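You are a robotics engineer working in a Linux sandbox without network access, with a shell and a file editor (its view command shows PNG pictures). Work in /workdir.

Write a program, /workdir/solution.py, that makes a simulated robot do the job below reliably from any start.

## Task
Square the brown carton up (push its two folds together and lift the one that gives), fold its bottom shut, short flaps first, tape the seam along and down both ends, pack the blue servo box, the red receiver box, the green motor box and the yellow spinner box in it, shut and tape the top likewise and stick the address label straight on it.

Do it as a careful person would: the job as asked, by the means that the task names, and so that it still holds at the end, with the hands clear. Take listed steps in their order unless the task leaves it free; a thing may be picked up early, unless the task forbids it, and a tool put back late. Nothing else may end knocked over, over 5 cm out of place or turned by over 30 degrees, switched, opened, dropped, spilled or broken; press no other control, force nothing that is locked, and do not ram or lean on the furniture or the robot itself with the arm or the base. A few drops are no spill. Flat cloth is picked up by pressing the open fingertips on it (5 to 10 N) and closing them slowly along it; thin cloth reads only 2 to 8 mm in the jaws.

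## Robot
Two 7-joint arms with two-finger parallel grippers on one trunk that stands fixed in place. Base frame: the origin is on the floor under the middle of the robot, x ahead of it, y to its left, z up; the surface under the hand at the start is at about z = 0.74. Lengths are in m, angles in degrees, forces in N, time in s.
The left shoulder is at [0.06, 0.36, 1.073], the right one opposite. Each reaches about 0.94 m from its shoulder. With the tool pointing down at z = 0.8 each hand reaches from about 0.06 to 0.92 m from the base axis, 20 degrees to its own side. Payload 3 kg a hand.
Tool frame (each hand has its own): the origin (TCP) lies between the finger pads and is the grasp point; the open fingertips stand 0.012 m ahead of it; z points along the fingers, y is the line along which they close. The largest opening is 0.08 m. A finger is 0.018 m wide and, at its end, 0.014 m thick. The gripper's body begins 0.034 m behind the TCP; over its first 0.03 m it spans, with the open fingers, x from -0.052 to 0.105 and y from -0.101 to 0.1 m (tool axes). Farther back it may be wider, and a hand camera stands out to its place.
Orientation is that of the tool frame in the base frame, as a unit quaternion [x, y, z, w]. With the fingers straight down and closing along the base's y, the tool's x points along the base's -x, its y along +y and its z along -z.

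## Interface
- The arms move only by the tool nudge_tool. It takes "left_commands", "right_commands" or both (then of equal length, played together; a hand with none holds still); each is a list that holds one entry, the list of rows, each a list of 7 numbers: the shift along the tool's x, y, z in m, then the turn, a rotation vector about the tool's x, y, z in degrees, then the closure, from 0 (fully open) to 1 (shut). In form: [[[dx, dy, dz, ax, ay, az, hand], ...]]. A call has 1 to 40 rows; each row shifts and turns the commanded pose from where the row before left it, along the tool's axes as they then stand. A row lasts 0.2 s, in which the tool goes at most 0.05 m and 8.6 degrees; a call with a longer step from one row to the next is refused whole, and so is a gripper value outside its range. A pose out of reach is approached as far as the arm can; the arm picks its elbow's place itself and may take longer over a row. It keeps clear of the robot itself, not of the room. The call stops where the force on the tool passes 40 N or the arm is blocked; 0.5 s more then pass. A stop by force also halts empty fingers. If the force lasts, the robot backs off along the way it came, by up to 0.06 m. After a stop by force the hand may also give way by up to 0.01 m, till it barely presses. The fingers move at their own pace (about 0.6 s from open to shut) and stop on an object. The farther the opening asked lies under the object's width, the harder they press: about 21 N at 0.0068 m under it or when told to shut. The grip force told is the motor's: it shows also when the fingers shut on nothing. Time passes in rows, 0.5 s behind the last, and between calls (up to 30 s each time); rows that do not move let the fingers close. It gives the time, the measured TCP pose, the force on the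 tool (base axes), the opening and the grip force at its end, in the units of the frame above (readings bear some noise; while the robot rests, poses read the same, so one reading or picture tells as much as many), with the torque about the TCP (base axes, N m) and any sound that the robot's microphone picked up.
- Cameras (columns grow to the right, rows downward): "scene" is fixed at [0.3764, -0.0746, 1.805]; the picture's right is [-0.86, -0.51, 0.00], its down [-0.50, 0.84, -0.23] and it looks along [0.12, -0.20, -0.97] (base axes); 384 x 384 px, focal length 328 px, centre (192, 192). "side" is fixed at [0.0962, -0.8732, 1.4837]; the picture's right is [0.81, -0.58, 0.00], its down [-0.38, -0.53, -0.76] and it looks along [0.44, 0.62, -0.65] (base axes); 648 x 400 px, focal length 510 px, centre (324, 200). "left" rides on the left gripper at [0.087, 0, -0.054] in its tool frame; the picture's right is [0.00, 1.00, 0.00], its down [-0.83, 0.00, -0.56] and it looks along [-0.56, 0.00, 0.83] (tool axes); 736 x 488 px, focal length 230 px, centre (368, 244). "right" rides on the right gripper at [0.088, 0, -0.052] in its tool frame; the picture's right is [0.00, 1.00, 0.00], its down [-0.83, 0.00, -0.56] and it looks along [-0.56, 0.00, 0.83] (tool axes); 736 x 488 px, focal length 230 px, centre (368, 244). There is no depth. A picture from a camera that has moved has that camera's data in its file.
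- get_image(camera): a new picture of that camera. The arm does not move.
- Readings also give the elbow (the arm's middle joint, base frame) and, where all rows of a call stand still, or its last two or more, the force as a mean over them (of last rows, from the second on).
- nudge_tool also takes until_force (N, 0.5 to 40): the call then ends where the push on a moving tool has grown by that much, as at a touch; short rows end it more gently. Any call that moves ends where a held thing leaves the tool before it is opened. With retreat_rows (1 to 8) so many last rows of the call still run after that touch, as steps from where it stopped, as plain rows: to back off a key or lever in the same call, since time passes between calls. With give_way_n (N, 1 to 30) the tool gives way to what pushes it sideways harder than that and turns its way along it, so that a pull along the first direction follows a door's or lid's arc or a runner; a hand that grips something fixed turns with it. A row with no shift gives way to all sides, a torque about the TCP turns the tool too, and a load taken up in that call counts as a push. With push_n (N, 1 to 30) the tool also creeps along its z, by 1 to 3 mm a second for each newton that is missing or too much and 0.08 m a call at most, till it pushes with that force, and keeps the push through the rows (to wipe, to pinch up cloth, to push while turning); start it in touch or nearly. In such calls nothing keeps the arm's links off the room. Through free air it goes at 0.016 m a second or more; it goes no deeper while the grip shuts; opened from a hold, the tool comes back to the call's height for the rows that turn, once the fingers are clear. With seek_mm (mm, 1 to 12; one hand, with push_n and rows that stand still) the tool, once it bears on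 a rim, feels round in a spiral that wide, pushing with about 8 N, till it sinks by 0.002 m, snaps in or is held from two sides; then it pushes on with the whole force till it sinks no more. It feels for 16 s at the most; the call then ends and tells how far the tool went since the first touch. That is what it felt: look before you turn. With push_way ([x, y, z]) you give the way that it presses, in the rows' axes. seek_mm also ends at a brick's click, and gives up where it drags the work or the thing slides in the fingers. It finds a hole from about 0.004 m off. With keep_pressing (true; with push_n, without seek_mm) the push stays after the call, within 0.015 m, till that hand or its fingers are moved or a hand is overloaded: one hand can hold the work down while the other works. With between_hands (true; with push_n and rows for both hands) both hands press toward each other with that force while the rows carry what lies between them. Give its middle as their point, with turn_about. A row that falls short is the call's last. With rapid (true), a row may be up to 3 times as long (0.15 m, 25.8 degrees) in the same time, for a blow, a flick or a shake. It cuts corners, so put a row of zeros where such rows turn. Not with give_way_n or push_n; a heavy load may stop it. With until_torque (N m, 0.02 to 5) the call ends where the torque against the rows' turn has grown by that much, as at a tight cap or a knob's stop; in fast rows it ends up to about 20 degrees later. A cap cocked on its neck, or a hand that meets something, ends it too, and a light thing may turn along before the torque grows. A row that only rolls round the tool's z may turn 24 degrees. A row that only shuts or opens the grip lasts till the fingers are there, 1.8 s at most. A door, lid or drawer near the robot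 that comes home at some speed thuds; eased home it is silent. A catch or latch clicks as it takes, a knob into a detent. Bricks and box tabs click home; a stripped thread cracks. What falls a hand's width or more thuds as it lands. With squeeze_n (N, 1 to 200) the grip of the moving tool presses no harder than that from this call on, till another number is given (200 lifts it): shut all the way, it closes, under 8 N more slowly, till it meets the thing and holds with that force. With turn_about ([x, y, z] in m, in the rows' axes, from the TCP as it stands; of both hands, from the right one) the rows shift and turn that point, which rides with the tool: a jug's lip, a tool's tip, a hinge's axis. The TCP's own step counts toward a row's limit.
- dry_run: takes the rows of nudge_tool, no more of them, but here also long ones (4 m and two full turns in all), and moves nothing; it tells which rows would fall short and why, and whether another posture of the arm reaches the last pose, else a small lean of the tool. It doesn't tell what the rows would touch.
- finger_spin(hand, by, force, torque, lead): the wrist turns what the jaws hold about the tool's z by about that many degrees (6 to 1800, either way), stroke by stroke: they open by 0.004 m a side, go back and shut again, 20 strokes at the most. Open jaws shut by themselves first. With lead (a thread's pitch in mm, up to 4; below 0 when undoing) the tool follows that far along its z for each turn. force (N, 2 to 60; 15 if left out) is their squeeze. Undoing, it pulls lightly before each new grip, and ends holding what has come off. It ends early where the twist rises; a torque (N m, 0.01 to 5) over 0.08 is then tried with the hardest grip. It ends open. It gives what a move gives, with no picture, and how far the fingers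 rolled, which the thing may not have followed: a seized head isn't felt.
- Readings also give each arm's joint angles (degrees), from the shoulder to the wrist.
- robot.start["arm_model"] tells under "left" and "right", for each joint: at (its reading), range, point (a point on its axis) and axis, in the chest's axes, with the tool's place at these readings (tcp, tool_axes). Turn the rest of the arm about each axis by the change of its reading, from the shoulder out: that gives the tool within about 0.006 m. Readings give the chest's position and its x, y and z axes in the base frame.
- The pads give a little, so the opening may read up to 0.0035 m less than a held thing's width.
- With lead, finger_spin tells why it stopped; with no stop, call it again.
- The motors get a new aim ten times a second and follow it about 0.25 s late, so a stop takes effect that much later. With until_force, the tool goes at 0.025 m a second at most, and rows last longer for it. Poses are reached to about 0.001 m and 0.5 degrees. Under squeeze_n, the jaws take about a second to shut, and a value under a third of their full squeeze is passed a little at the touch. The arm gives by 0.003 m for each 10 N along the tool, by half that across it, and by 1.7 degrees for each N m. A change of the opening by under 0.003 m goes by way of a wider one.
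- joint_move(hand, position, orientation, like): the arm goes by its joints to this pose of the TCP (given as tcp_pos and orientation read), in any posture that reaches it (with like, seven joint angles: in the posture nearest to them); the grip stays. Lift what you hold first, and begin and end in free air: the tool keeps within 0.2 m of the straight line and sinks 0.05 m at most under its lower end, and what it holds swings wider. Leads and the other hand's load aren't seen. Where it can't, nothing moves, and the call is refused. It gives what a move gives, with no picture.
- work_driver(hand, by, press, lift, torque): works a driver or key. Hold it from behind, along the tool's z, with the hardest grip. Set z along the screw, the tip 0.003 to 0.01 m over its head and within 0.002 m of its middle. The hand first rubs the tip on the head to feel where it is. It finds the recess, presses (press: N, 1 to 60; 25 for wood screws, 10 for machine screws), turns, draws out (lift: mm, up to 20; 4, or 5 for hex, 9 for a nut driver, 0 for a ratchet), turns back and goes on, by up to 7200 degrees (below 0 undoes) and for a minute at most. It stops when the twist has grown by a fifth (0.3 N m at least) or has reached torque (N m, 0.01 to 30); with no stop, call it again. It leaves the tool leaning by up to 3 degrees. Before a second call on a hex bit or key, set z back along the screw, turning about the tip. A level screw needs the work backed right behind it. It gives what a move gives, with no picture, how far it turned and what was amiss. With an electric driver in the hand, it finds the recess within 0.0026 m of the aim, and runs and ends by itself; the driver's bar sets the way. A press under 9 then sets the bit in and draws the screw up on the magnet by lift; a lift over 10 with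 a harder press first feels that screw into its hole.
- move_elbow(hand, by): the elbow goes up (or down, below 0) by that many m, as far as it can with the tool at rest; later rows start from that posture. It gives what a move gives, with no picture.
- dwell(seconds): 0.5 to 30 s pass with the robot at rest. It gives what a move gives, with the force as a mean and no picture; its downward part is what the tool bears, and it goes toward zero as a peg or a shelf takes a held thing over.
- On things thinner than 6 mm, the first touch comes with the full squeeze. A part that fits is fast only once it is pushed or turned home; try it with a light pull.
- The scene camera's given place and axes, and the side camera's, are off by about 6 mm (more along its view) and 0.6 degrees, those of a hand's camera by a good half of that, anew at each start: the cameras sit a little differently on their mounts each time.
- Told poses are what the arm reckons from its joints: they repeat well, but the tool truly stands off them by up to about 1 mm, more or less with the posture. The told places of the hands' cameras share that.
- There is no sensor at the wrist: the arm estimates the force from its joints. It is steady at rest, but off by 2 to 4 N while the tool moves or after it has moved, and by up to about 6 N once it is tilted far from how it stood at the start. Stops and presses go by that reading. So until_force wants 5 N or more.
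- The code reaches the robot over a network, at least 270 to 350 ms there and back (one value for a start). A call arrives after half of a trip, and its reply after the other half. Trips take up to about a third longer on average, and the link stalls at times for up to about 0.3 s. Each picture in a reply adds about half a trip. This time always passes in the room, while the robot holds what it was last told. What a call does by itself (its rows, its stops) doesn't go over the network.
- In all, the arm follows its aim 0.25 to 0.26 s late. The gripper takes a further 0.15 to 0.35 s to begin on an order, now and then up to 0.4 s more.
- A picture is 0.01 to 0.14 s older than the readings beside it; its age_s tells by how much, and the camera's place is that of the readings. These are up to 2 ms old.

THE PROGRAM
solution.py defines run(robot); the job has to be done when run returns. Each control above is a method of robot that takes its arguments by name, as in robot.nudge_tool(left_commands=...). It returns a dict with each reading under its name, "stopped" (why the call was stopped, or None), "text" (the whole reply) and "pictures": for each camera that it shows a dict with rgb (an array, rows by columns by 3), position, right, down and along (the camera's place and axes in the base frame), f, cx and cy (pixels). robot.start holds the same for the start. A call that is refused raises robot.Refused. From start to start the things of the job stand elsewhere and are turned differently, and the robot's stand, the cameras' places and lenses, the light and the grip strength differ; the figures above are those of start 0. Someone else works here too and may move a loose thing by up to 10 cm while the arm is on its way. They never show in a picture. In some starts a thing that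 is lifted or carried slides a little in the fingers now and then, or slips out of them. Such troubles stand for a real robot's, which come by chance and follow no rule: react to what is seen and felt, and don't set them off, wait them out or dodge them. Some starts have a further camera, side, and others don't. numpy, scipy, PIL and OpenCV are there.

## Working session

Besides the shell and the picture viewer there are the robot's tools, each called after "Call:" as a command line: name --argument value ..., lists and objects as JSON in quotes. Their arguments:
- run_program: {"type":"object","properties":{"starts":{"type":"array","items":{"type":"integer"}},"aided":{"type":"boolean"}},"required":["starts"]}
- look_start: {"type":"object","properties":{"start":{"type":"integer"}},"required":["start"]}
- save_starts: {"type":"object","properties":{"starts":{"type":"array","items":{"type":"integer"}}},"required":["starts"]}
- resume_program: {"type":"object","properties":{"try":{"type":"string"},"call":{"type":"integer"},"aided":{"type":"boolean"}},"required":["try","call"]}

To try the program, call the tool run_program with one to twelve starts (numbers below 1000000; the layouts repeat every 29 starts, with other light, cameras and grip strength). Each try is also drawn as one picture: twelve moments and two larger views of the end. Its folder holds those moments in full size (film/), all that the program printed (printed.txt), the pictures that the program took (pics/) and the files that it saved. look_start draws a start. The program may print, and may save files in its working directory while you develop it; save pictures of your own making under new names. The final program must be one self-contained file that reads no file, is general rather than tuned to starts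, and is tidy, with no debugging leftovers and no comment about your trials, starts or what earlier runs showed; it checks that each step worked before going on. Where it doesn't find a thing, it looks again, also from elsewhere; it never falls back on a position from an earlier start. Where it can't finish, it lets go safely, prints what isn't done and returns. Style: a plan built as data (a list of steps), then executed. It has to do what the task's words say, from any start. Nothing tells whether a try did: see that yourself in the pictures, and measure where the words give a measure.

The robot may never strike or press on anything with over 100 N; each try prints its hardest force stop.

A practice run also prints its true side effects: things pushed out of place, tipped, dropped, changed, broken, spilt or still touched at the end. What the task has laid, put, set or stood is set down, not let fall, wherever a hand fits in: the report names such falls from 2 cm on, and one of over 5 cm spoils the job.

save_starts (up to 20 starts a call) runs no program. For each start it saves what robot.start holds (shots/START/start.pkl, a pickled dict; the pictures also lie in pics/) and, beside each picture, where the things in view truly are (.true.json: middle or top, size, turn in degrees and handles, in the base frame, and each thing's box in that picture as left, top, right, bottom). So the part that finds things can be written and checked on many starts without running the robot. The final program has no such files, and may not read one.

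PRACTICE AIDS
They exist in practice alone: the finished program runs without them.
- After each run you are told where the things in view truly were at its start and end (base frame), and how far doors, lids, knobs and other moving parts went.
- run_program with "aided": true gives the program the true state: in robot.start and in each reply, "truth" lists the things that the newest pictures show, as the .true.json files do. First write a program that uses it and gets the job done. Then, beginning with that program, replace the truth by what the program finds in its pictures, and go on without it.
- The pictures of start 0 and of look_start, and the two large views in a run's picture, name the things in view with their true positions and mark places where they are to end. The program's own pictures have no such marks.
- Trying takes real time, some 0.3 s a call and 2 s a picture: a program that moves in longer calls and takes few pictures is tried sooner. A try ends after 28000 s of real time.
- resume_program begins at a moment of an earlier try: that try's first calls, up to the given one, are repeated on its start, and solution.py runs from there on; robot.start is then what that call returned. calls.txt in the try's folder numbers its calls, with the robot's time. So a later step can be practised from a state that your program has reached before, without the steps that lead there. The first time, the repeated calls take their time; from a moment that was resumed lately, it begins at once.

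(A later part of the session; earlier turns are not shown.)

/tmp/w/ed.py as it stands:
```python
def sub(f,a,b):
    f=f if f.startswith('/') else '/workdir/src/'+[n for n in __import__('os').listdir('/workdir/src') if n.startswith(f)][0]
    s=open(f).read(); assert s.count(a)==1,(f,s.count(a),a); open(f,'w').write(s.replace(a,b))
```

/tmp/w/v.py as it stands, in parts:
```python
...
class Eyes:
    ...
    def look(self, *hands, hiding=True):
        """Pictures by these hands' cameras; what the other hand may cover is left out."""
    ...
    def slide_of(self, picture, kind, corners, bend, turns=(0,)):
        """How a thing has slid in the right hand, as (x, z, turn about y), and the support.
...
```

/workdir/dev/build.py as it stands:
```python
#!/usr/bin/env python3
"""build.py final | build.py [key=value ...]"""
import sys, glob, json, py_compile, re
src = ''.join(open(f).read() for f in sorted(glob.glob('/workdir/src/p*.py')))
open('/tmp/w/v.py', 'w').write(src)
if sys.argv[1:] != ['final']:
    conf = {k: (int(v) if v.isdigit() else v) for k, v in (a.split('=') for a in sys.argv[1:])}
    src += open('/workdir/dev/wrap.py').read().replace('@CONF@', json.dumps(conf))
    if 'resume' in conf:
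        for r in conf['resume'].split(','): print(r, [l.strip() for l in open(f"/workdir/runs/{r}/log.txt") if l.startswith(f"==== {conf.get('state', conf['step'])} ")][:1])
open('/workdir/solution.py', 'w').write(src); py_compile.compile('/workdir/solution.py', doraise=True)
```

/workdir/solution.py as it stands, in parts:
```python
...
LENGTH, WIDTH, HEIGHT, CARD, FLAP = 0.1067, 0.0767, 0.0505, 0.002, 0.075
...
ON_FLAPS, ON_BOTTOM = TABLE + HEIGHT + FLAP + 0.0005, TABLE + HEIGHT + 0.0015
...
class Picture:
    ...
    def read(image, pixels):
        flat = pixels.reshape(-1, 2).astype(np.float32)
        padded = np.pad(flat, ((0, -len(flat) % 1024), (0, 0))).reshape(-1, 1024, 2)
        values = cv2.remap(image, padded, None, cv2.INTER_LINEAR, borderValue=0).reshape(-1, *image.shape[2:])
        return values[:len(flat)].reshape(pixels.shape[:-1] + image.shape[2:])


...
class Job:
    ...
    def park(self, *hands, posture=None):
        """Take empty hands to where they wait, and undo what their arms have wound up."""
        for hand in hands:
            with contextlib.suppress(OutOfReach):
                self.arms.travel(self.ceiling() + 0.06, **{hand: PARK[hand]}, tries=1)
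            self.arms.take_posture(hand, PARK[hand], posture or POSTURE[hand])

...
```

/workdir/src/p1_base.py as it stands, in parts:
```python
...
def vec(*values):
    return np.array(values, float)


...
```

```bash
cd /tmp/w; ls -d /workdir/runs/08[68]_* | sed 's/.*runs\///; s/_start/:/' | tr '\n' ' '; python t3.py $(ls -d /workdir/runs/08[68]_* | sed 's/.*runs\///; s/_start/:/') | grep NEW | cut -c1-420
```

```text
086:61 086:62 086:66 086:70 086:73 086:75 086:77 086:80 086:83 086:85 088:104 088:87 088:88 088:89 088:92 088:93 088:94 088:96 088:97 088:98 086:61 NEW | -0.1/0/95 -0.2/-0/89 -0.3/-0/90 -0.4/-0/94 0.1/-0/90 0.2/1/91 0.3/1/93 0.4/1/89 0.6/1/97 0.6/2/90 0.9/1/86 0.8/1/67 -7.1/-6/76 -4.7/-2/72 0.1/0/89 | 0.0/-0/95 0.1/-1/93 0.2/-0/90 0.1/-1/91 0.3/-0/93 0.4/-0/91 0.5/0/90 0.6/0/93 0.6/1/94 0.9/1/89 1.0/1/89 -0.0/-1/83 -5.7/-5/79 -3.5/-3/80 0.7/-0/90
086:62 NEW | -0.5/0/97 -0.4/-0/91 -0.5/-0/91 -0.3/-0/94 -0.3/-0/93 -0.4/0/90 -0.3/0/94 -0.1/0/96 -0.1/1/95 -0.0/1/95 -0.1/-0/96 -0.6/-1/87 -0.2/-0/86 -0.1/0/88 -0.3/0/92 | -0.6/1/97 -0.6/1/92 -0.8/1/90 -0.6/1/95 -0.6/1/94 -0.5/1/92 -0.5/1/95 -0.4/1/96 -0.5/1/95 -0.3/1/94 -0.7/1/96 -0.7/1/89 -0.7/1/86 -0.7/0/88 -0.5/1/94
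086:66 NEW | -0.2/-1/95 -0.2/-1/94 -0.2/-1/93 -0.1/-1/94 -0.0/-1/94 -0.2/-1/95 -0.1/-1/94 0.6/-0/89 0.6/0/88 -0.0/-1/95 0.1/-1/97 -0.1/-2/95 0.1/-1/95 0.6/-0/87 -0.2/-2/91 | -0.2/-0/96 -0.1/-1/94 -0.2/-1/93 -0.4/-2/96 -0.2/-1/94 -0.2/-1/94 0.5/-0/88 0.4/0/89 0.4/-0/88 -0.2/-1/93 0.4/-1/97 0.6/-0/86 0.2/-1/97 -0.1/-1/96 0.1/-1/97
086:70 NEW | -0.7/2/96 -0.6/1/92 -0.8/1/94 -0.7/1/94 -0.8/1/93 -0.7/1/92 -0.9/1/90 -0.9/1/88 -0.8/1/93 -0.5/2/94 -0.6/1/66 -1.0/0/49 -1.1/-0/56 -0.3/1/53 -0.6/1/78 | -0.4/2/93 -0.8/1/93 -0.6/1/94 -0.3/1/93 -0.6/1/92 -0.8/1/88 -0.7/1/85 -0.5/1/86 -0.6/1/88 -0.7/1/93 -1.2/0/76 -0.6/0/83 -0.6/1/75 -1.3/-0/56 -0.9/0/78
086:73 NEW | -0.1/1/98 0.0/-0/94 -0.2/0/94 0.0/1/95 -0.0/1/97 -0.1/0/97 -0.2/0/94 -0.0/1/95 -0.3/0/92 -0.0/1/97 -0.3/0/93 0.1/0/76 0.1/0/66 0.1/0/74 0.0/0/71 | 0.1/2/98 -0.2/1/95 -0.0/1/94 0.2/1/97 0.2/1/97 0.1/1/98 0.1/1/97 -0.0/1/95 -0.2/1/93 0.0/1/97 -0.5/-0/79 0.8/2/84 0.1/1/68 0.2/1/61 -0.1/0/92
086:75 NEW | -0.6/1/95 -0.1/0/95 -0.2/-0/95 -0.2/0/95 -0.3/1/95 -0.2/0/95 -0.2/1/94 0.5/1/90 -0.3/-0/92 -0.2/-0/95 -0.4/-0/95 -0.2/-0/92 -0.1/0/93 -0.1/-0/91 -0.3/-0/87 | -0.3/1/97 -0.3/0/94 -0.3/0/93 0.0/0/95 0.0/1/94 0.1/1/95 0.2/1/95 0.1/1/95 0.2/1/95 0.1/0/97 -0.4/-1/91 0.1/0/95 0.0/0/94 0.2/0/95 -0.2/-0/84
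086:77 NEW | 0.0/0/94 -0.2/-0/94 -0.3/-0/95 -0.2/-1/94 -0.1/-0/94 -0.3/-0/94 -0.2/-1/93 -0.1/-0/93 0.0/-1/94 -0.3/-1/93 -0.2/-1/97 0.1/-1/98 0.4/-0/99 0.3/-0/97 0.0/-0/96 | 0.1/0/94 -0.2/-1/96 -0.3/-1/93 -0.6/-1/91 -0.4/-0/93 -0.2/-0/94 -0.0/-0/88 -0.2/-0/94 -0.3/-0/93 -0.5/-1/93 -0.3/-1/96 -0.1/-0/97 -0.3/-0/97 -0.3/0/96 -0.2/-0/96
086:80 NEW | -0.5/2/97 -0.3/-0/94 -0.5/-0/95 -0.7/-0/92 -0.8/-0/87 -0.8/-0/88 -0.8/-0/86 -0.8/-0/87 -0.2/0/89 -0.8/-1/91 -0.7/0/92 -1.0/-1/70 0.4/0/79 -2.9/0/64 -0.6/-1/56 | -0.5/1/97 -0.5/-0/96 -0.4/-0/95 -0.5/-0/94 -0.9/-0/88 -0.8/-0/88 -1.1/-1/87 -0.7/0/92 -0.9/-0/87 -0.6/-1/94 -0.7/-0/94 -1.0/-1/94 -1.2/-1/91
086:83 NEW | -0.1/-0/95 1.5/-1/95 1.6/-1/95 1.3/-1/94 1.0/-2/87 1.0/-2/88 1.2/-1/89 0.8/-2/86 0.9/-2/86 0.8/-2/79 1.0/-2/75 -1.1/-1/61 -1.0/-2/57 -1.5/-2/57 1.0/-3/62 | -0.5/0/95 | -0.6/0/96 2.7/-2/88 2.8/-1/92 2.9/-1/94 2.8/-1/86 2.7/-1/88 2.7/-1/83 3.0/-1/86 2.6/-2/83 2.6/-2/78 3.0/-1/86 2.8/-2/73 2.8/-2/73 2.7/-1/73 2.4/-2/81
086:85 NEW | -0.6/1/96 -0.3/0/92 -0.6/0/90 -0.4/-0/92 -0.4/0/90 -0.3/0/93 -0.3/0/93 -0.1/1/94 -0.2/0/89 -0.4/0/89 -0.4/0/96 -0.2/0/93 -0.4/-0/96 -0.7/-1/87 -0.5/-0/90 | -0.3/1/96 -0.0/1/94 0.3/0/94 0.1/1/93 -0.1/1/94 -0.1/1/93 -0.1/1/95 -0.1/1/95 0.1/1/93 0.0/1/93 0.1/1/95 -0.5/0/89 -0.4/0/90 -0.3/1/95 -0.3/0/90
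088:104 NEW | -0.2/1/96 -0.1/0/95 -0.4/1/94 -0.2/0/95 -0.2/0/96 -0.1/0/96 -0.0/1/95 0.2/1/97 0.0/1/92 -0.1/0/91 0.0/1/97 -0.4/-1/96 -0.4/-0/90 -0.1/0/90 -0.1/0/91 | -0.3/1/97 -0.0/0/95 -0.0/1/95 -0.2/-0/93 -0.0/0/93 0.1/0/97 0.2/1/97 0.2/1/95 0.2/1/95 0.0/0/91 -0.0/0/97 -0.0/-0/92 -0.1/-0/93 0.2/-0/96 0.2/1/94
088:87 NEW | -0.3/1/99 -0.1/-0/95 -0.3/-1/95 -0.1/-0/94 0.1/-0/94 -0.1/-1/94 -0.0/-1/94 0.1/0/96 0.2/0/96 0.0/-0/95 0.1/-0/95 -0.1/-1/92 -0.1/-1/96 -0.2/-1/86 -0.2/-1/89 | -0.3/1/96 -0.0/-1/95 0.1/-0/93 0.1/-0/94 0.2/-0/94 0.1/-0/95 0.1/-0/94 0.2/0/96 0.2/0/96 0.3/0/95 0.3/-0/95 0.0/-0/95 0.2/-0/97 0.1/-1/97 0.2/-0/93
088:88 NEW | -0.2/2/95 0.0/1/95 0.1/1/93 0.1/1/94 0.0/1/96 0.1/1/96 0.1/1/90 0.1/1/86 0.2/1/86 0.6/2/88 0.3/0/88 -0.2/0/93 -0.2/0/94 -0.1/0/88 -0.2/0/90 | -0.4/1/98 -0.2/1/95 -0.0/1/93 0.1/1/97 -0.2/1/96 -0.1/1/95 -0.3/1/91 -0.2/1/93 -0.3/1/86 0.2/1/86 -0.3/0/90 -0.3/0/92 -0.3/1/60 -0.5/0/98 -0.5/0/92
088:89 NEW | -0.5/1/93 -0.6/0/92 -0.9/0/89 -0.6/-0/91 -0.7/-0/87 -0.6/-0/91 -0.6/-0/92 -0.8/-0/88 -0.6/-0/89 -0.3/-0/73 -0.1/0/92 -0.3/0/88 -0.4/-0/87 -0.3/-0/77 -0.1/-0/87 | -0.5/1/94 2.0/0/89 2.0/1/89 2.4/1/94 2.0/0/93 2.0/0/89 1.8/-0/81 1.9/1/89 1.9/0/83 2.1/0/75 2.2/1/79 2.4/1/88 2.1/1/93 2.4/1/92 2.0/1/89
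088:92 NEW | -0.1/1/94 -0.0/-0/97 -0.2/-0/98 -0.1/0/94 -0.2/-0/94 -0.2/-0/93 -0.4/-0/91 -0.5/-1/85 -0.3/-0/88 -0.4/-1/74 -0.1/-1/89 0.4/0/86 -3.0/-0/72 -3.4/-1/78 -0.5/-1/89 | -0.2/1/97 -0.1/-0/97 -0.3/-0/93 -0.0/0/93 -0.3/-0/94 -0.3/-0/94 -0.2/-0/90 -0.5/-0/87 -0.4/-0/88 0.4/0/85 -0.3/-1/91 -0.3/-1/72 0.7/1/88 0.3/1/88 -0.4/-1/71
088:93 NEW | -0.4/-0/93 -0.1/-2/90 -0.3/-1/89 -0.3/-1/92 -0.4/-1/92 -0.2/-2/93 -0.2/-1/91 -0.3/-1/89 -0.2/-1/93 -0.0/-1/91 -0.2/-1/96 0.3/-1/94 0.4/-2/89 -0.2/-2/86 0.2/-2/86 | -0.5/-0/92 -0.2/-1/91 -0.1/-1/93 -0.7/-3/85 -0.4/-2/96 -0.4/-2/92 -0.2/-1/96 -0.8/-2/87 -0.8/-2/90 -0.4/-2/89 -0.5/-2/96 -0.2/-2/91 -0.2/-2/91 -0.4/-2/95 0.3/-1/89
088:94 NEW | -1.0/1/97 -0.4/0/97 -0.1/-0/96 -0.2/-0/94 -0.2/-0/96 -0.3/0/94 -0.4/0/93 0.6/1/87 0.5/1/86 0.9/1/90 0.0/-0/96 -0.0/-0/96 -0.2/-0/95 0.2/-0/98 -0.3/-1/94 | -0.9/1/97 -0.1/-0/97 -0.2/0/95 -0.1/-0/97 -0.0/-0/96 -0.1/0/93 0.0/0/88 0.4/1/86 0.4/1/89 0.9/1/88 -0.1/-0/96 0.1/0/97 -0.1/0/98 0.2/0/97 -0.0/-0/96
088:96 NEW | -0.7/0/95 -0.6/-0/96 -0.9/-1/91 -0.6/-0/96 -0.8/-1/96 -0.9/-1/95 -0.9/-0/93 -0.9/-1/89 -0.7/-0/88 -0.6/-1/75 -0.8/-1/78 -0.8/-1/63 -6.6/-5/73 -7.9/-7/75 -1.3/-1/61 | -0.3/1/95 -0.5/-0/96 -0.5/0/96 -0.3/1/95 -0.8/0/92 -0.7/0/94 -0.6/0/93 -0.7/0/88 -0.5/0/86 -0.5/0/63 -0.1/1/85 -0.9/0/62 -0.9/-0/61 -7.2/-5/72 -1.1/-1/67
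088:97 NEW | -0.7/-1/99 -0.2/-0/96 -0.3/-1/97 -0.1/-0/96 0.0/-0/96 -0.0/-0/97 0.0/0/95 0.1/1/95 0.2/-0/95 0.2/0/96 0.3/0/96 0.2/0/90 0.2/-0/88 0.3/-0/90 -0.2/-1/91 | -0.4/0/96 -0.2/-0/96 -0.4/0/94 -0.2/0/95 -0.2/1/97 -0.1/1/96 -0.0/1/95 -0.0/1/93 0.2/1/96 -0.1/0/93 -0.3/-0/95 -0.1/0/90 -0.2/-0/90 -0.0/0/89 -0.1/1/93
088:98 NEW | -0.5/0/95 9.2/-0/94 9.6/1/97 9.5/1/94 9.4/1/95 9.4/1/86 9.7/1/92 9.3/1/91 9.7/1/95 9.6/1/95 9.5/0/95 12.4/-1/64 11.0/-1/68 11.0/-1/65 11.7/-1/81 | -0.6/1/94 12.0/0/90 12.1/1/96 11.8/-0/84 11.9/1/94 12.0/1/86 12.3/2/86 11.5/1/82 11.6/0/81 10.6/1/92 10.5/0/93 10.1/0/81 10.1/0/75 10.1/-0/75 10.2/0/81 | -0.4/0/95 2.7/0/93 2.7/0/94 2.6/-0/94 2.1/0/91 2.0/-0/91 2.0/-0/93 2.1/0/86 2.1/0/92 2.0/-1/93 2.0/-0/94 2
```

```bash
cd /tmp/w; python - <<'EOF'
from ed import sub
sub('p6','''        slide, support = self.eyes.slide_of(*self.eyes.look("right"), "red", self.handle, Z, (0, 5, -5, 10, -10, 15, -15))
        if support > 0.5:
''','''        turns = self.slide[2] + vec(0, 5, -5, 10, -10, 15, -15)
        slide, support = self.eyes.slide_of(*self.eyes.look("right"), "red", self.handle, Z, turns)
        if support > 0.82:
''')
EOF
grep -n "^def vec" -A4 /workdir/src/p1_base.py; ./c 088 89 1 12 5 200; ./c 088 89 2 12 3 200; ./c 088 94 1 12 3 200
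```

```text
66:def vec(*values):
67-    return np.array(values, float)
68-
69-
70-def unit(v):
[220] nudge see_carton:1447 t582 |L 486,-202,1048 F2,1,-2 w79.8 |R 576,-423,1048 F0,0,1 w79.6
   SEE 542,-305 y0.3 a-40,-11,-66,-72 sk-3 q0.67 err -1.8,0.7 y0.3 true -42,-11,-67,-71
   peak 11 
==== 14 pack the blue servo box after call 222 cpu 40
[223] nudge pick:1482 t589 |L 350,350,1098 F2,0,1 w79.8 |R 440,-24,840 F2,0,2 w79.6
   FIT blue 445,-35 117.4 q0.80 d -2,3 0.6
[225] nudge home_in:1473 t591 |R 442,-30,796 F2,0,2 w79.6
   FIT blue 444,-36 117.4 q0.47 d -0,-1 -0.0
[227] nudge home_in:1473 t593 |R 445,-36,766 F1,0,3 w79.6
[228] nudge pick:1485 t595 |R 445,-36,766 F1,0,2 w58.0 ## blu[446,-37,754 y117 t0] 
[229] nudge pick:1489 t597 |R 441,-29,811 F2,0,1 w58.0 ## blu[442,-29,799 y117 t0] 
[230] nudge bring:1495 t600 |R 473,-106,980 F2,0,1 w0.0 STOP stopped in row 15 (right hand): the held thing left the tool <heard: thud> ## blu[470,-61,754 y87 t0] 
   TROUBLE Trouble('stopped in row 15 (right hand): the held thing left the tool')
   peak 3 
==== 99 find the things again after call 230 cpu 40
[231] nudge let_go:2007 t602 |L 350,350,1098 F0,0,-1 w79.8 |R 473,-105,980 F2,-1,1 w0.0
[232] nudge draw_off:2000 t604 |L 350,351,1138 F1,-1,-0 w79.8
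[233] nudge draw_off:2001 t607 |L 350,351,1101 F0,-1,-1 w79.8

[285] nudge set_down:1502 t716 |R 543,-339,772 F1,-0,3 w40.3 STOP stopped in row 6 (right hand): the force on the tool changed by as much as was asked ## C[548,-229,793 y0 t90] Bt=-71 red[544,-342,757
[286] nudge set_down:1504 t718 |R 544,-340,772 F1,-0,2 w52.3 ## C[547,-230,793 y0 t90] Bt=-70 red[544,-343,755 y-180 t0] 
[287] nudge set_down:1506 t720 |R 543,-340,832 F2,0,2 w52.3 ## C[547,-229,792 y0 t90] Bt=-67 red[544,-343,756 y-180 t0] 
[288] nudge pack:1577 t721 |R 543,-342,1000 F1,-0,0 w52.3
   FIT red 544,-341 -0.5 q0.67 d 0,-1 -0.7
   peak 3 
==== 16 pack the green motor box after call 289 cpu 45
[290] nudge pick:1482 t730 |L 350,350,1100 F1,1,1 w79.8 |R 400,-786,846 F0,-0,0 w70.2
   FIT green 396,-757 1.1 q0.75 d -2,-0 -2.5
[292] nudge home_in:1473 t732 |R 396,-768,805 F1,0,0 w70.2 ## gre[439,-794,760 y0 t0] 
[293] get_i home_in:1470 ## gre[467,-817,760 y1 t0] 
   FIT green 396,-757 1.1 q0.00 d 0,0 0.0
   TROUBLE Trouble("the green box isn't where it was")
   peak 2 
==== 99 find the things again after call 293 cpu 45
[294] nudge let_go:2007 t734 |L 350,350,1100 F2,1,-1 w79.8 |R 396,-768,805 F1,-0,1 w70.2

[267] nudge pack:1577 t704 |R 549,-339,999 F0,0,0 w59.5
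   FIT green 550,-339 -2.5 q0.52 d -0,-1 0.7
   peak 4 
==== 17 pack the yellow spinner box after call 268 cpu 39
[269] nudge pick:1482 t709 |L 350,350,1100 F-0,-0,-2 w79.9 |R 751,37,850 F1,-0,1 w77.5
   FIT yellow 761,35 168.5 q0.62 d -4,1 0.5
[271] nudge home_in:1473 t711 |R 755,36,804 F0,-0,0 w77.5
   FIT yellow 762,35 167.7 q0.52 d 1,0 -0.7
[273] nudge home_in:1473 t714 |R 760,35,774 F1,-1,1 w77.5
[274] nudge pick:1485 t716 |R 760,35,774 F0,-1,1 w53.0
[275] nudge pick:1489 t717 |R 753,36,819 F0,0,0 w53.0 ## yel[757,35,802 y168 t0] 
[276] nudge bring:1495 t722 |R 685,-68,988 F1,-1,-0 w0.0 STOP stopped in row 19 (right hand): the held thing left the tool <heard: thud> ## yel[727,-15,758 y99 t0] 
   TROUBLE Trouble('stopped in row 19 (right hand): the held thing left the tool')
   peak 2 
==== 99 find the things again after call 276 cpu 39
[277] nudge let_go:2007 t724 |L 350,350,1100 F-2,1,-0 w79.9 |R 685,-67,988 F0,-0,1 w0.0
```

```bash
cd /tmp/w; Q=1 ./c 088 98 3 12 6 260; echo; ./c 088 93 1 10 4 220
```

```text
[382] nudge is_taped:1927 t964 |L 351,350,1101 F1,-2,0 w79.6 q56,-67,-40,154,-36,88,39 |R 681,-310,1010 F3,1,0 w80.0 q-6,31,13,82,-3,90,-168
   TAPE [1. 1. 1.]
   peak 11 
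==== 10 have the tape gun back in its place after call 383 cpu 58
   peak 0 
==== 11 turn the carton over after call 383 cpu 58
[384] nudge turn_over:1747 t973 |L 551,-126,1063 F1,-1,1 w0.0 q164,-43,-107,98,-35,54,66 |R 569,-473,1061 F2,1,-2 w0.0 q-12,0,-7,119,20,69,-30
[385] nudge turn_over:1748 t976 |L 553,-169,1009 F2,-0,2 w0.0 q157,-75,-101,107,-64,21,-17 |R 565,-431,1007 F0,3,0 w0.0 q-20,13,-5,117,48,86,-138
   FIT card 562,-297 3.6 q0.66 d 2,3 0.7
[388] nudge turn_over:1750 t980 |L 554,-200,858 F0,-0,0 w0.0 q164,-99,-104,95,-87,23,-15 |R 564,-398,857 F2,4,-1 w0.0 q-16,27,-4,120,54,73,-149
[389] nudge turn_over:1751 t981 |L 554,-200,858 F2,-1,0 w0.0 q164,-99,-104,95,-87,23,-16 |R 564,-395,857 F2,3,-2 w0.0 q-16,27,-4,120,54,73,-149 <left hand out of reach, approached as far as the arm can: row 1 (row 1: joint 1, 2 at its end (1 is at the shoulder
[390] nudge turn_over:1752 t982 |L 555,-204,881 F-1,3,-2 w0.0 q164,-98,-101,95,-86,26,-15 |R 564,-392,889 F-0,-1,0 w0.0 q-15,23,-4,122,54,74,-146 <left hand out of reach, approached as far as the arm can: row 4 (row 4: joint 1, 2 at its end (1 is at the should
   TROUBLE OutOfReach('left hand out of reach, approached as far as the arm can: row 4 (row 4: joint 1, 2 at its end (1 is at the shoulder); short by 0.008 m and
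   peak 5 
==== 99 find the things again after call 390 cpu 58
[391] nudge let_go:2007 t984 |L 555,-204,881 F-1,3,-2 w0.0 q164,-98,-101,95,-86,26,-15 |R 564,-392,889 F0,-0,0 w0.0 q-15,23,-4,122,54,74,-146
[392] nudge draw_off:1998 t986 |L 555,-204,881 F1,4,-1 w12.0 q164,-98,-101,95,-86,26,-15 ## C[553,-222,867 y-178 t86] Ft=1 
[393] nudge draw_off:2000 t987 |L 553,-185,910 F1,-2,0 w12.0 q161,-90,-104,100,-80,22,-15 ## C[554,-218,866 y-178 t90] Ft=2 
[394] nudge draw_off:1998 t989 |R 564,-390,889 F-1,4,1 w12.0 q-15,23,-4,122,54,74,-146


[242] nudge set_down:1506 t630 |R 534,-347,867 F-2,0,2 w59.6
[243] nudge pack:1577 t632 |R 535,-347,999 F-1,-1,1 w59.6
   FIT green 534,-349 -181.0 q0.72 d -1,-3 -0.1
   peak 3 
==== 17 pack the yellow spinner box after call 244 cpu 35
[245] nudge pick:1482 t638 |L 350,350,1101 F-1,0,0 w80.0 |R 692,-100,844 F0,2,-1 w61.6
   FIT yellow 667,-89 69.3 q0.81 d 0,1 2.7
[247] nudge home_in:1473 t640 |R 678,-93,802 F0,2,-1 w61.6
   FIT yellow 666,-89 70.1 q0.72 d -1,0 0.8
[249] nudge home_in:1473 t642 |R 674,-91,793 F-2,2,2 w61.6 STOP stopped in row 1 (right hand): the force on the tool changed by as much as was asked
   TROUBLE Trouble('the hand met something at the yellow box')
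   peak 4 
==== 99 find the things again after call 249 cpu 36
[250] nudge let_go:2007 t644 |L 351,350,1100 F-1,-0,-2 w80.0 |R 674,-92,793 F-2,2,2 w61.6
[251] nudge draw_off:2000 t646 |L 351,350,1140 F-2,-1,-2 w80.0
```

```bash
cd /workdir; grep -n "def take_posture" -A22 src/p1_base.py; for d in runs/08[68]_*; do echo -n "$(basename $d) "; grep -A3 -m1 "==== 11 turn" $d/log.txt | grep -m1 "turn_over" | grep -o "q-\?[0-9][-0-9,]*" | tr '\n' ' '; grep -B8 -m1 "==== 10 have" $d/log.txt | grep "|L" | tail -1 | grep -o "q-\?[0-9][-0-9,]*" | tr '\n' ' '; echo; done
```

```text
330:    def take_posture(self, hand, pose, joints):
331-        """In free air: go to the pose in the posture nearest to these joint angles."""
332-        self.reading = self.robot.joint_move(hand=hand, position=pose[0].tolist(), like=list(joints),
333-                                             orientation=Rotation.from_matrix(pose[1]).as_quat().tolist())
334-        self.aim[hand] = self.pose(hand) if self.reading["stopped"] else pose
335-        require(not self.reading["stopped"], self.reading["stopped"])
336-
337-    def settle(self):
338-        """With empty hands at rest: draw the sum of all the rows toward the measured poses."""
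339-        for hand in HANDS:
340-            (p, R), (measured, axes) = self.aim[hand], self.pose(hand)
341-            self.aim[hand] = (p + measured) / 2, R @ spin(between(R, axes) / 2)
086_start61 q27,21,19,97,9,49,40 q-11,-0,-10,120,20,70,-31 q6,-50,-4,157,-3,73,4 q-5,29,8,85,-1,88,-170 
086_start62 q23,21,22,98,8,49,41 q-8,2,-12,118,20,70,-31 q2,-50,-0,157,-0,73,2 q-3,32,8,80,-1,90,-171 
086_start66 q22,22,24,97,8,49,40 q-8,-0,-12,120,20,69,-30 q1,-50,1,157,1,73,1 q-3,30,7,82,0,89,-170 
086_start70 q25,21,20,97,9,49,41 q-13,1,-7,118,20,70,-31 q4,-50,-2,157,-1,73,4 q-7,31,13,82,-3,89,-170 
086_start73 q24,20,21,98,9,48,41 q-9,2,-10,118,20,70,-31 q4,-50,-1,157,-1,74,3 q-4,31,9,81,-1,90,-171 
086_start75 q24,20,21,99,9,48,41 q-10,1,-10,119,20,70,-31 q4,-50,-2,157,-1,73,3 q-4,31,10,82,-2,90,-170 
086_start77 q32,21,11,96,14,50,36 q-13,-1,-7,120,20,69,-30 q11,-51,-8,157,-6,74,8 q-7,30,12,83,-2,89,-168 
086_start80 q23,14,24,108,10,44,45 q-2,-2,-17,121,19,70,-33 q4,-50,-2,157,-1,73,3 q5,26,0,89,2,87,-174 
086_start83 q22,24,23,94,8,52,36 q-16,-2,-5,122,20,68,-27 q0,-50,1,157,1,73,1 q-10,30,14,83,-2,89,-166 
086_start85 q21,15,25,107,8,44,46 q-4,-1,-14,120,19,70,-33 q2,-50,-0,157,-0,74,3 q2,26,4,88,1,87,-173 
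088_start104 q24,20,22,99,8,47,42 q-10,1,-10,118,20,70,-32 q4,-50,-2,157,-1,73,3 q-5,30,10,82,-2,90,-171 
088_start87 q24,22,20,97,9,49,39 q-11,0,-8,119,20,69,-30 q4,-50,-2,157,-1,73,3 q-6,31,11,82,-2,90,-169 
088_start88 q22,20,25,101,6,46,49 q-6,4,-14,114,20,72,-35 q2,-50,0,157,0,73,2 q-1,31,7,82,-2,90,-175 
088_start89 q23,21,21,98,9,49,39 q-9,0,-10,120,20,69,-30 q3,-50,-1,157,-1,73,2 q-4,31,9,81,-1,90,-170 
088_start92 q22,21,23,98,8,49,40 q-13,0,-7,120,20,69,-30 q2,-50,0,157,0,73,2 q-7,31,12,82,-2,90,-169 
088_start93 q22,22,23,97,8,50,39 q-11,-1,-8,121,20,68,-29 q1,-50,1,157,1,73,1 q-6,30,10,83,-1,89,-169 
088_start94 q21,23,24,95,7,50,39 q-14,-0,-5,120,20,69,-29 q1,-50,1,157,1,74,1 q-9,31,14,82,-3,90,-168 
088_start96 q28,21,16,97,11,49,38 q-12,1,-7,119,20,69,-30 q8,-50,-5,157,-4,74,6 q-7,32,13,80,-3,90,-169 
088_start97 q25,20,20,99,9,48,42 q-8,1,-12,118,20,70,-32 q5,-50,-2,157,-2,73,3 q-3,30,7,82,-1,90,-172 
088_start98 q164,-43,-107,98,-35,54,66 q-12,0,-7,119,20,69,-30 q56,-67,-40,154,-36,88,39 q-6,31,13,82,-3,90,-168 
```

```bash
cd /workdir; awk '/==== 9 tape/{n++} n>=3' runs/088_start98/log.txt | grep -m60 "|L" | sed 's/ ##.*//' | grep -o "^\[[0-9]*\] [a-z_]* [a-z_]*:[0-9]* t[0-9]* |L [-0-9,]* F[-0-9,]* w[0-9.]* q[-0-9,]*" | head -40; grep -n "def travel" -A40 src/p1_base.py
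```

```text
[313] nudge is_taped:1927 t790 |L 437,-292,1012 F1,0,-0 w80.0 q57,34,8,82,-29,55,73
[315] nudge is_taped:1927 t798 |L 350,350,1101 F0,-1,-1 w80.0 q26,-53,-20,156,-16,76,18
[317] nudge shut_long_flaps:1711 t807 |L 621,-224,1056 F0,1,-1 w0.0 q52,41,-15,69,38,55,-63
[320] nudge shut_long_flaps:1713 t812 |L 623,-262,934 F0,2,8 w0.0 q52,54,-12,63,42,46,-65
[321] nudge hold_shut:1892 t813 |L 623,-262,938 F2,1,-1 w0.0 q52,54,-12,63,41,47,-65
[322] nudge hold_shut:1894 t816 |L 497,-301,940 F2,-0,-0 w24.1 q90,50,-41,87,35,27,3
[323] nudge hold_shut:1895 t818 |L 496,-301,934 F1,1,10 w23.9 q90,50,-40,87,35,26,3
[328] joint grip_gun:1810 t830 |L 496,-302,933 F-0,0,11 w24.1 q90,50,-40,87,35,26,3
[351] nudge tape:1915 t885 |L 494,-221,997 F-1,-2,-1 w24.1 q98,35,-48,105,34,24,-3
[352] nudge tape:1917 t888 |L 556,-235,943 F1,0,-1 w0.0 q48,38,0,92,76,30,-102
[353] nudge tape:1918 t889 |L 557,-236,933 F2,-1,10 w0.0 q48,39,1,92,78,29,-104
[371] nudge tape:1920 t927 |L 550,-86,1081 F0,-3,-1 w0.0 q41,9,-4,115,67,40,-98
[377] nudge see_carton:1447 t950 |L 515,-192,1053 F3,0,1 w79.6 q60,25,-13,90,11,55,-24
[380] nudge is_taped:1927 t957 |L 439,-290,1011 F1,-0,-1 w79.6 q86,37,-30,83,-1,51,59
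[382] nudge is_taped:1927 t964 |L 351,350,1101 F1,-2,0 w79.6 q56,-67,-40,154,-36,88,39
[384] nudge turn_over:1747 t973 |L 551,-126,1063 F1,-1,1 w0.0 q164,-43,-107,98,-35,54,66
[385] nudge turn_over:1748 t976 |L 553,-169,1009 F2,-0,2 w0.0 q157,-75,-101,107,-64,21,-17
[388] nudge turn_over:1750 t980 |L 554,-200,858 F0,-0,0 w0.0 q164,-99,-104,95,-87,23,-15
[389] nudge turn_over:1751 t981 |L 554,-200,858 F2,-1,0 w0.0 q164,-99,-104,95,-87,23,-16
[390] nudge turn_over:1752 t982 |L 555,-204,881 F-1,3,-2 w0.0 q164,-98,-101,95,-86,26,-15
[391] nudge let_go:2007 t984 |L 555,-204,881 F-1,3,-2 w0.0 q164,-98,-101,95,-86,26,-15
[392] nudge draw_off:1998 t986 |L 555,-204,881 F1,4,-1 w12.0 q164,-98,-101,95,-86,26,-15
[393] nudge draw_off:2000 t987 |L 553,-185,910 F1,-2,0 w12.0 q161,-90,-104,100,-80,22,-15
[396] nudge draw_off:2001 t996 |L 350,350,1099 F2,-2,0 w12.0 q61,-73,-43,153,-40,92,44
[397] joint draw_off:2001 t999 |L 350,350,1100 F1,0,1 w12.0 q1,-50,1,157,0,73,1
[399] joint draw_off:2001 t1006 |L 350,350,1100 F2,1,1 w12.0 q1,-50,1,157,1,73,1
[400] nudge see_carton:1447 t1012 |L 516,-189,1060 F0,0,0 w80.0 q30,26,23,90,-8,55,-14
[403] nudge take_stock:1413 t1018 |L 534,-1,1097 F0,-0,0 w80.0 q23,6,14,107,1,65,24
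[406] nudge take_stock:1413 t1022 |L 499,17,1007 F2,-0,2 w80.0 q23,-2,15,140,1,18,-1
[409] nudge take_stock:1413 t1026 |L 629,24,998 F1,0,0 w80.0 q24,40,10,69,-6,93,-2
[412] nudge take_stock:1413 t1030 |L 659,40,1074 F2,-0,1 w80.0 q11,23,20,88,-5,68,-59
[415] nudge turn_over:1747 t1039 |L 554,-120,1062 F1,1,-1 w0.0 q27,18,16,100,12,48,37
[416] nudge turn_over:1748 t1043 |L 555,-163,1008 F2,0,-1 w0.0 q2,32,48,108,58,20,-102
[419] nudge turn_over:1750 t1046 |L 555,-196,858 F1,-1,-0 w0.0 q8,56,48,98,59,8,-117
[420] nudge turn_over:1751 t1048 |L 557,-200,858 F-1,8,3 w0.0 q8,56,48,97,58,8,-116
[421] nudge turn_over:1752 t1051 |L 556,-202,963 F1,7,-1 w0.0 q-12,68,74,100,75,11,-147
[422] nudge turn_over:1753 t1058 |L 556,-223,962 F0,6,-0 w0.0 q-3,57,60,96,85,22,34
[423] nudge turn_over:1755 t1061 |L 555,-221,823 F2,8,1 w0.0 q11,62,46,90,73,14,46
[424] nudge turn_over:1756 t1063 |L 553,-217,813 F1,-2,0 w0.0 q10,64,47,90,74,14,44
[425] nudge turn_over:1757 t1067 |L 554,-164,1017 F2,-1,0 w0.0 q23,25,23,104,40,31,101
315:    def travel(self, ceiling, left=None, right=None, tries=3, **options):
316-        """Rise till the whole hand is over the ceiling, cross over, and sink to the pose."""
317-        ways = {}
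318-        for hand, goal in zip(HANDS, (left, right)):
319-            if goal is not None:
320-                way = [moved(pose, Z * max(0.0, ceiling - hand_points(pose)[:, 2].min())) for pose in blend(hand, self.aim[hand], goal)]
321-                slacks = [0.012] + [0.0] * (len(way) - 2) + [0.012]
322-                ways[hand] = [within_reach(hand, pose, slack) for pose, slack in zip(way, slacks)] + [goal]
323-        try:
324-            self.move(**ways, **{"pace": 0.048, "degrees": 8.4, **options})
325-        except OutOfReach:
326-            if tries == 1:
327-                raise
328-            self.travel(ceiling, left, right, tries - 1, **options)
329-
330-    def take_posture(self, hand, pose, joints):
331-        """In free air: go to the pose in the posture nearest to these joint angles."""
332-        self.reading = self.robot.joint_move(hand=hand, position=pose[0].tolist(), like=list(joints),
333-                                             orientation=Rotation.from_matrix(pose[1]).as_quat().tolist())
334-        self.aim[hand] = self.pose(hand) if self.reading["stopped"] else pose
335-        require(not self.reading["stopped"], self.reading["stopped"])
336-
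337-    def settle(self):
338-        """With empty hands at rest: draw the sum of all the rows toward the measured poses."""
339-        for hand in HANDS:
340-            (p, R), (measured, axes) = self.aim[hand], self.pose(hand)
341-            self.aim[hand] = (p + measured) / 2, R @ spin(between(R, axes) / 2)
```

```bash
cd /tmp/w; python - <<'EOF'
from ed import sub
sub('p6','''        z, end, half = ON_FLAPS - 0.015, ON_BOTTOM + 0.0155, WIDTH - 0.0012
''','''        z, end, half = ON_FLAPS - 0.015, ON_BOTTOM + 0.0155, WIDTH - 0.0012
        self.park("left")
''')
EOF
cd /workdir; python dev/build.py attempts=7; python -c "import ast;ast.parse(open('solution.py').read())"; free -g; df -h /workdir | tail -1
```

```text
               total        used        free      shared  buff/cache   available
Mem:               3           0           2           0           0           3
Swap:              0           0           0
/dev/vda        252G  9.3G   72G  12% /
```

Call:
run_program --starts '[100,101,103,105,107,108,110,111,113,115]' --aided true

```text
start 100: the program ran to its end; ended at 1095 s after 421 calls; force stops 0; side effects: none; picture: runs/089_start100/film.png
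truly, at the start (base frame, m): brown carton middle [0.542, -0.271, 0.742], turned -77.0 degrees; blue servo box middle [0.468, -0.104, 0.754], turned 26.0 degrees; brown carton inside top [0.499, -0.281, 0.818], turned -77.0 degrees; red receiver box middle [0.43, -0.005, 0.752], turned 84.0 degrees; green motor box middle [0.549, -0.094, 0.76], turned 3.0 degrees; yellow spinner box middle [0.688, 0.023, 0.758], turned -78.0 degrees; address label middle [0.699, -0.089, 0.815], turned -120.0 degrees; brown carton back bottom flap middle [0.491, -0.438, 0.751], turned to 0.0 degrees (shut 90.0, open 0.0); brown carton back wall middle [0.577, -0.417, 0.751], turned to 178.0 degrees (shut 90.0, open 0.0); brown carton front bottom flap middle [0.456, -0.292, 0.742], turned to 0.0 degrees (shut 90.0, open 0.0); brown carton back top flap middle [0.663, -0.396, 0.751], turned to 0.0 degrees (shut 90.0, open 0.0); brown carton left bottom flap middle [0.453, -0.262, 0.748], turned to 0.0 degrees (shut 90.0, open 0.0); red tape gun middle [0.599, -0.636, 0.769], turned 22.0 degrees; grey sock middle [0.561, 0.13, 0.769], its own corners (two of the hem, then the upper outer ends) [[0.535, 0.095, 0.745], [0.59, 0.147, 0.749], [0.548, 0.166, 0.75], [0.593, 0.171, 0.75]], the middle of its top edge [0.559, 0.091, 0.775], 21% lying open; brown carton left wall middle [0.535, -0.242, 0.748], turned to 2.0 degrees (shut 90.0, open 0.0); brown carton front top flap middle [0.629, -0.25, 0.742], turned to 0.0 degrees (shut 90.0, open 0.0)
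truly, at the end (base frame, m): brown carton middle [0.537, -0.25, 0.792], turned 1.0 degrees; blue servo box middle [0.536, -0.293, 0.759], turned -89.0 degrees; brown carton inside top [0.538, -0.326, 0.748], turned 1.0 degrees; red receiver box middle [0.536, -0.358, 0.757], turned 90.0 degrees; green motor box middle [0.533, -0.36, 0.789], turned 89.0 degrees; yellow spinner box middle [0.538, -0.292, 0.791], turned 92.0 degrees; address label middle [0.541, -0.29, 0.845], turned 90.0 degrees; brown carton back top flap middle [0.532, -0.365, 0.843], turned to 90.0 degrees (shut 90.0, open 0.0); red tape gun middle [0.598, -0.636, 0.769], turned 23.0 degrees; brown carton back wall middle [0.533, -0.403, 0.792], turned to 87.7 degrees (shut 90.0, open 0.0); brown carton left top flap middle [0.466, -0.329, 0.839], turned to 90.0 degrees (shut 90.0, open 0.0); yellow polishing cloth middle [0.383, 0.151, 0.763], its own corners [[0.462, 0.175, 0.743], [0.442, 0.101, 0.75], [0.401, 0.096, 0.741], [0.357, 0.234, 0.742]], 22% lying open; brown carton right top flap middle [0.604, -0.324, 0.839], turned to 90.0 degrees (shut 90.0, open 0.0); brown carton left wall middle [0.428, -0.328, 0.792], turned to 92.3 degrees (shut 90.0, open 0.0); brown carton front top flap middle [0.538, -0.288, 0.843], turned to 90.3 degrees (shut 90.0, open 0.0); red terry cloth middle [0.627, 0.304, 0.76], its own corners [[0.617, 0.329, 0.743], [0.731, 0.328, 0.743], [0.74, 0.3, 0.743], [0.544, 0.37, 0.743]], 26% lying open
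truly, parts that move: brown carton back bottom flap turns from 90 (shut) to 0 (open) degrees: 0 at the start, 0 to 90.3 on the way, 90 at the end; brown carton back wall turns from 90 (shut) to 0 (open) degrees: 178 at the start, 45 to 178 on the way, 87.7 at the end; brown carton front bottom flap turns from 90 (shut) to 0 (open) degrees: 0 at the start, 0 to 90.3 on the way, 90 at the end; brown carton back top flap turns from 90 (shut) to 0 (open) degrees: 0 at the start, -120.4 to 90.3 on the way, 90 at the end; brown carton left bottom flap turns from 90 (shut) to 0 (open) degrees: 0 at the start, 0 to 149.9 on the way, 89.7 at the end; brown carton left wall turns from 90 (shut) to 0 (open) degrees: 2 at the start, 2 to 135 on the way, 92.3 at the end; brown carton front top flap turns from 90 (shut) to 0 (open) degrees: 0 at the start, -125.2 to 90.3 on the way, 90.3 at the end; brown carton right bottom flap turns from 90 (shut) to 0 (open) degrees: -0 at the start, -0 to 151 on the way, 89.7 at the end
The carton is packed, taped and labelled.

start 101: the program ran to its end; ended at 1134 s after 447 calls; force stops 0; side effects: parcel gun is still touched; picture: runs/089_start101/film.png
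truly, at the start (base frame, m): brown carton middle [0.563, -0.267, 0.742], turned -77.0 degrees; blue servo box middle [0.438, -0.101, 0.754], turned -88.0 degrees; brown carton inside top [0.519, -0.277, 0.818], turned -77.0 degrees; red receiver box middle [0.419, -0.017, 0.752], turned 176.0 degrees; green motor box middle [0.551, -0.091, 0.76], turned 64.0 degrees; yellow spinner box middle [0.581, -0.01, 0.758], turned 1.0 degrees; address label middle [0.752, -0.133, 0.815], turned -92.0 degrees; grey sock middle [0.561, 0.13, 0.769], its own corners (two of the hem, then the upper outer ends) [[0.535, 0.095, 0.745], [0.59, 0.147, 0.749], [0.548, 0.166, 0.75], [0.593, 0.171, 0.75]], the middle of its top edge [0.559, 0.091, 0.775], 21% lying open; yellow polishing cloth middle [0.383, 0.151, 0.763], its own corners [[0.462, 0.175, 0.743], [0.442, 0.101, 0.75], [0.401, 0.096, 0.741], [0.357, 0.234, 0.742]], 22% lying open; grey sock middle [0.705, 0.126, 0.771], its own corners (two of the hem, then the upper outer ends) [[0.659, 0.146, 0.743], [0.695, 0.106, 0.754], [0.713, 0.134, 0.741], [0.73, 0.181, 0.742]], the middle of its top edge [0.713, 0.139, 0.83], 22% lying open; brown carton back bottom flap middle [0.51, -0.433, 0.751], turned to 0.0 degrees (shut 90.0, open 0.0); brown carton right bottom flap middle [0.521, -0.462, 0.744], turned to -0.0 degrees (shut 90.0, open 0.0); brown carton front bottom flap middle [0.476, -0.287, 0.742], turned to 0.0 degrees (shut 90.0, open 0.0); red terry cloth middle [0.627, 0.304, 0.76], its own corners [[0.617, 0.329, 0.743], [0.731, 0.328, 0.743], [0.74, 0.3, 0.743], [0.544, 0.37, 0.743]], 26% lying open; brown carton left bottom flap middle [0.473, -0.257, 0.748], turned to 0.0 degrees (shut 90.0, open 0.0); brown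 carton back wall middle [0.597, -0.413, 0.751], turned to 178.0 degrees (shut 90.0, open 0.0)
truly, at the end (base frame, m): brown carton middle [0.542, -0.232, 0.792], turned 0.0 degrees; blue servo box middle [0.538, -0.271, 0.757], turned 180.0 degrees; brown carton inside top [0.542, -0.309, 0.748], turned 0.0 degrees; red receiver box middle [0.537, -0.347, 0.755], turned -180.0 degrees; green motor box middle [0.537, -0.34, 0.787], turned 90.0 degrees; yellow spinner box middle [0.538, -0.274, 0.789], turned 175.0 degrees; address label middle [0.752, -0.133, 0.815], turned -92.0 degrees; red tape gun middle [0.347, -0.298, 0.975], turned 0.0 degrees; brown carton left top flap middle [0.47, -0.31, 0.838], turned to 91.1 degrees (shut 90.0, open 0.0); brown carton left wall middle [0.432, -0.308, 0.792], turned to 92.4 degrees (shut 90.0, open 0.0); brown carton back top flap middle [0.535, -0.36, 0.872], turned to 41.5 degrees (shut 90.0, open 0.0); brown carton front top flap middle [0.542, -0.257, 0.872], turned to 40.4 degrees (shut 90.0, open 0.0); brown carton left bottom flap middle [0.47, -0.31, 0.745], turned to 89.7 degrees (shut 90.0, open 0.0); brown carton back wall middle [0.535, -0.386, 0.792], turned to 87.6 degrees (shut 90.0, open 0.0); brown carton right top flap middle [0.607, -0.308, 0.84], turned to 88.5 degrees (shut 90.0, open 0.0); brown carton back bottom flap middle [0.535, -0.348, 0.742], turned to 90.0 degrees (shut 90.0, open 0.0)
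truly, parts that move: brown carton back bottom flap turns from 90 (shut) to 0 (open) degrees: 0 at the start, 0 to 90.3 on the way, 90 at the end; brown carton right bottom flap turns from 90 (shut) to 0 (open) degrees: -0 at the start, -0 to 151.4 on the way, 89.7 at the end; brown carton front bottom flap turns from 90 (shut) to 0 (open) degrees: 0 at the start, 0 to 90.3 on the way, 90 at the end; brown carton left bottom flap turns from 90 (shut) to 0 (open) degrees: 0 at the start, 0 to 150.4 on the way, 89.7 at the end; brown carton back wall turns from 90 (shut) to 0 (open) degrees: 178 at the start, 45 to 178 on the way, 87.6 at the end; brown carton back top flap turns from 90 (shut) to 0 (open) degrees: 0 at the start, -121.5 to 90.3 on the way, 41.5 at the end; brown carton left wall turns from 90 (shut) to 0 (open) degrees: 2 at the start, 2 to 135 on the way, 92.4 at the end; brown carton right wall turns from 90 (shut) to 0 (open) degrees: 2 at the start, 2 to 135 on the way, 92.4 at the end
While trying to bring the flat carton into reach: the flat carton didn't follow the fingers
While trying to tape the top: right hand out of reach, approached as far as the arm can: row 1 (row 1: the arm would meet the robot's body; short by 0.007 m and 3.0 degrees)
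While trying to find the things again: right hand out of reach, approached as far as the arm can: row 1 (row 1: the arm would meet the robot's body; short by 0.022 m and 0.0 degrees)
While trying to find the things again: right hand out of reach, approached as far as the arm can: row 1 (row 1: the arm would meet the robot's body; short by 0.023 m and 0.0 degrees)
While trying to find the things again: right hand out of reach, approached as far as the arm can: row 1 (row 1: the arm would meet the robot's body; short by 0.023 m and 0.0 degrees)
While trying to find the things again: right hand out of reach, approached as far as the arm can: row 1 (row 1: the arm would meet the robot's body; short by 0.023 m and 0.0 degrees)
While trying to find the things again: right hand out of reach, approached as far as the arm can: row 1 (row 1: the arm would meet the robot's body; short by 0.023 m and 0.0 degrees)
While trying to find the things again: right hand out of reach, approached as far as the arm can: row 1 (row 1: the arm would meet the robot's body; short by 0.023 m and 0.0 degrees)
While trying to let go: right hand out of reach, approached as far as the arm can: row 1 (row 1: the arm would meet the robot's body; short by 0.023 m and 0.0 degrees)
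Not done: tape the top; take the label; stick the label on; press it on; leave the tape gun in its place; clear the hands

start 103: the program ran to its end; ended at 1354 s after 524 calls; force stops 0; side effects: none; picture: runs/089_start103/film.png
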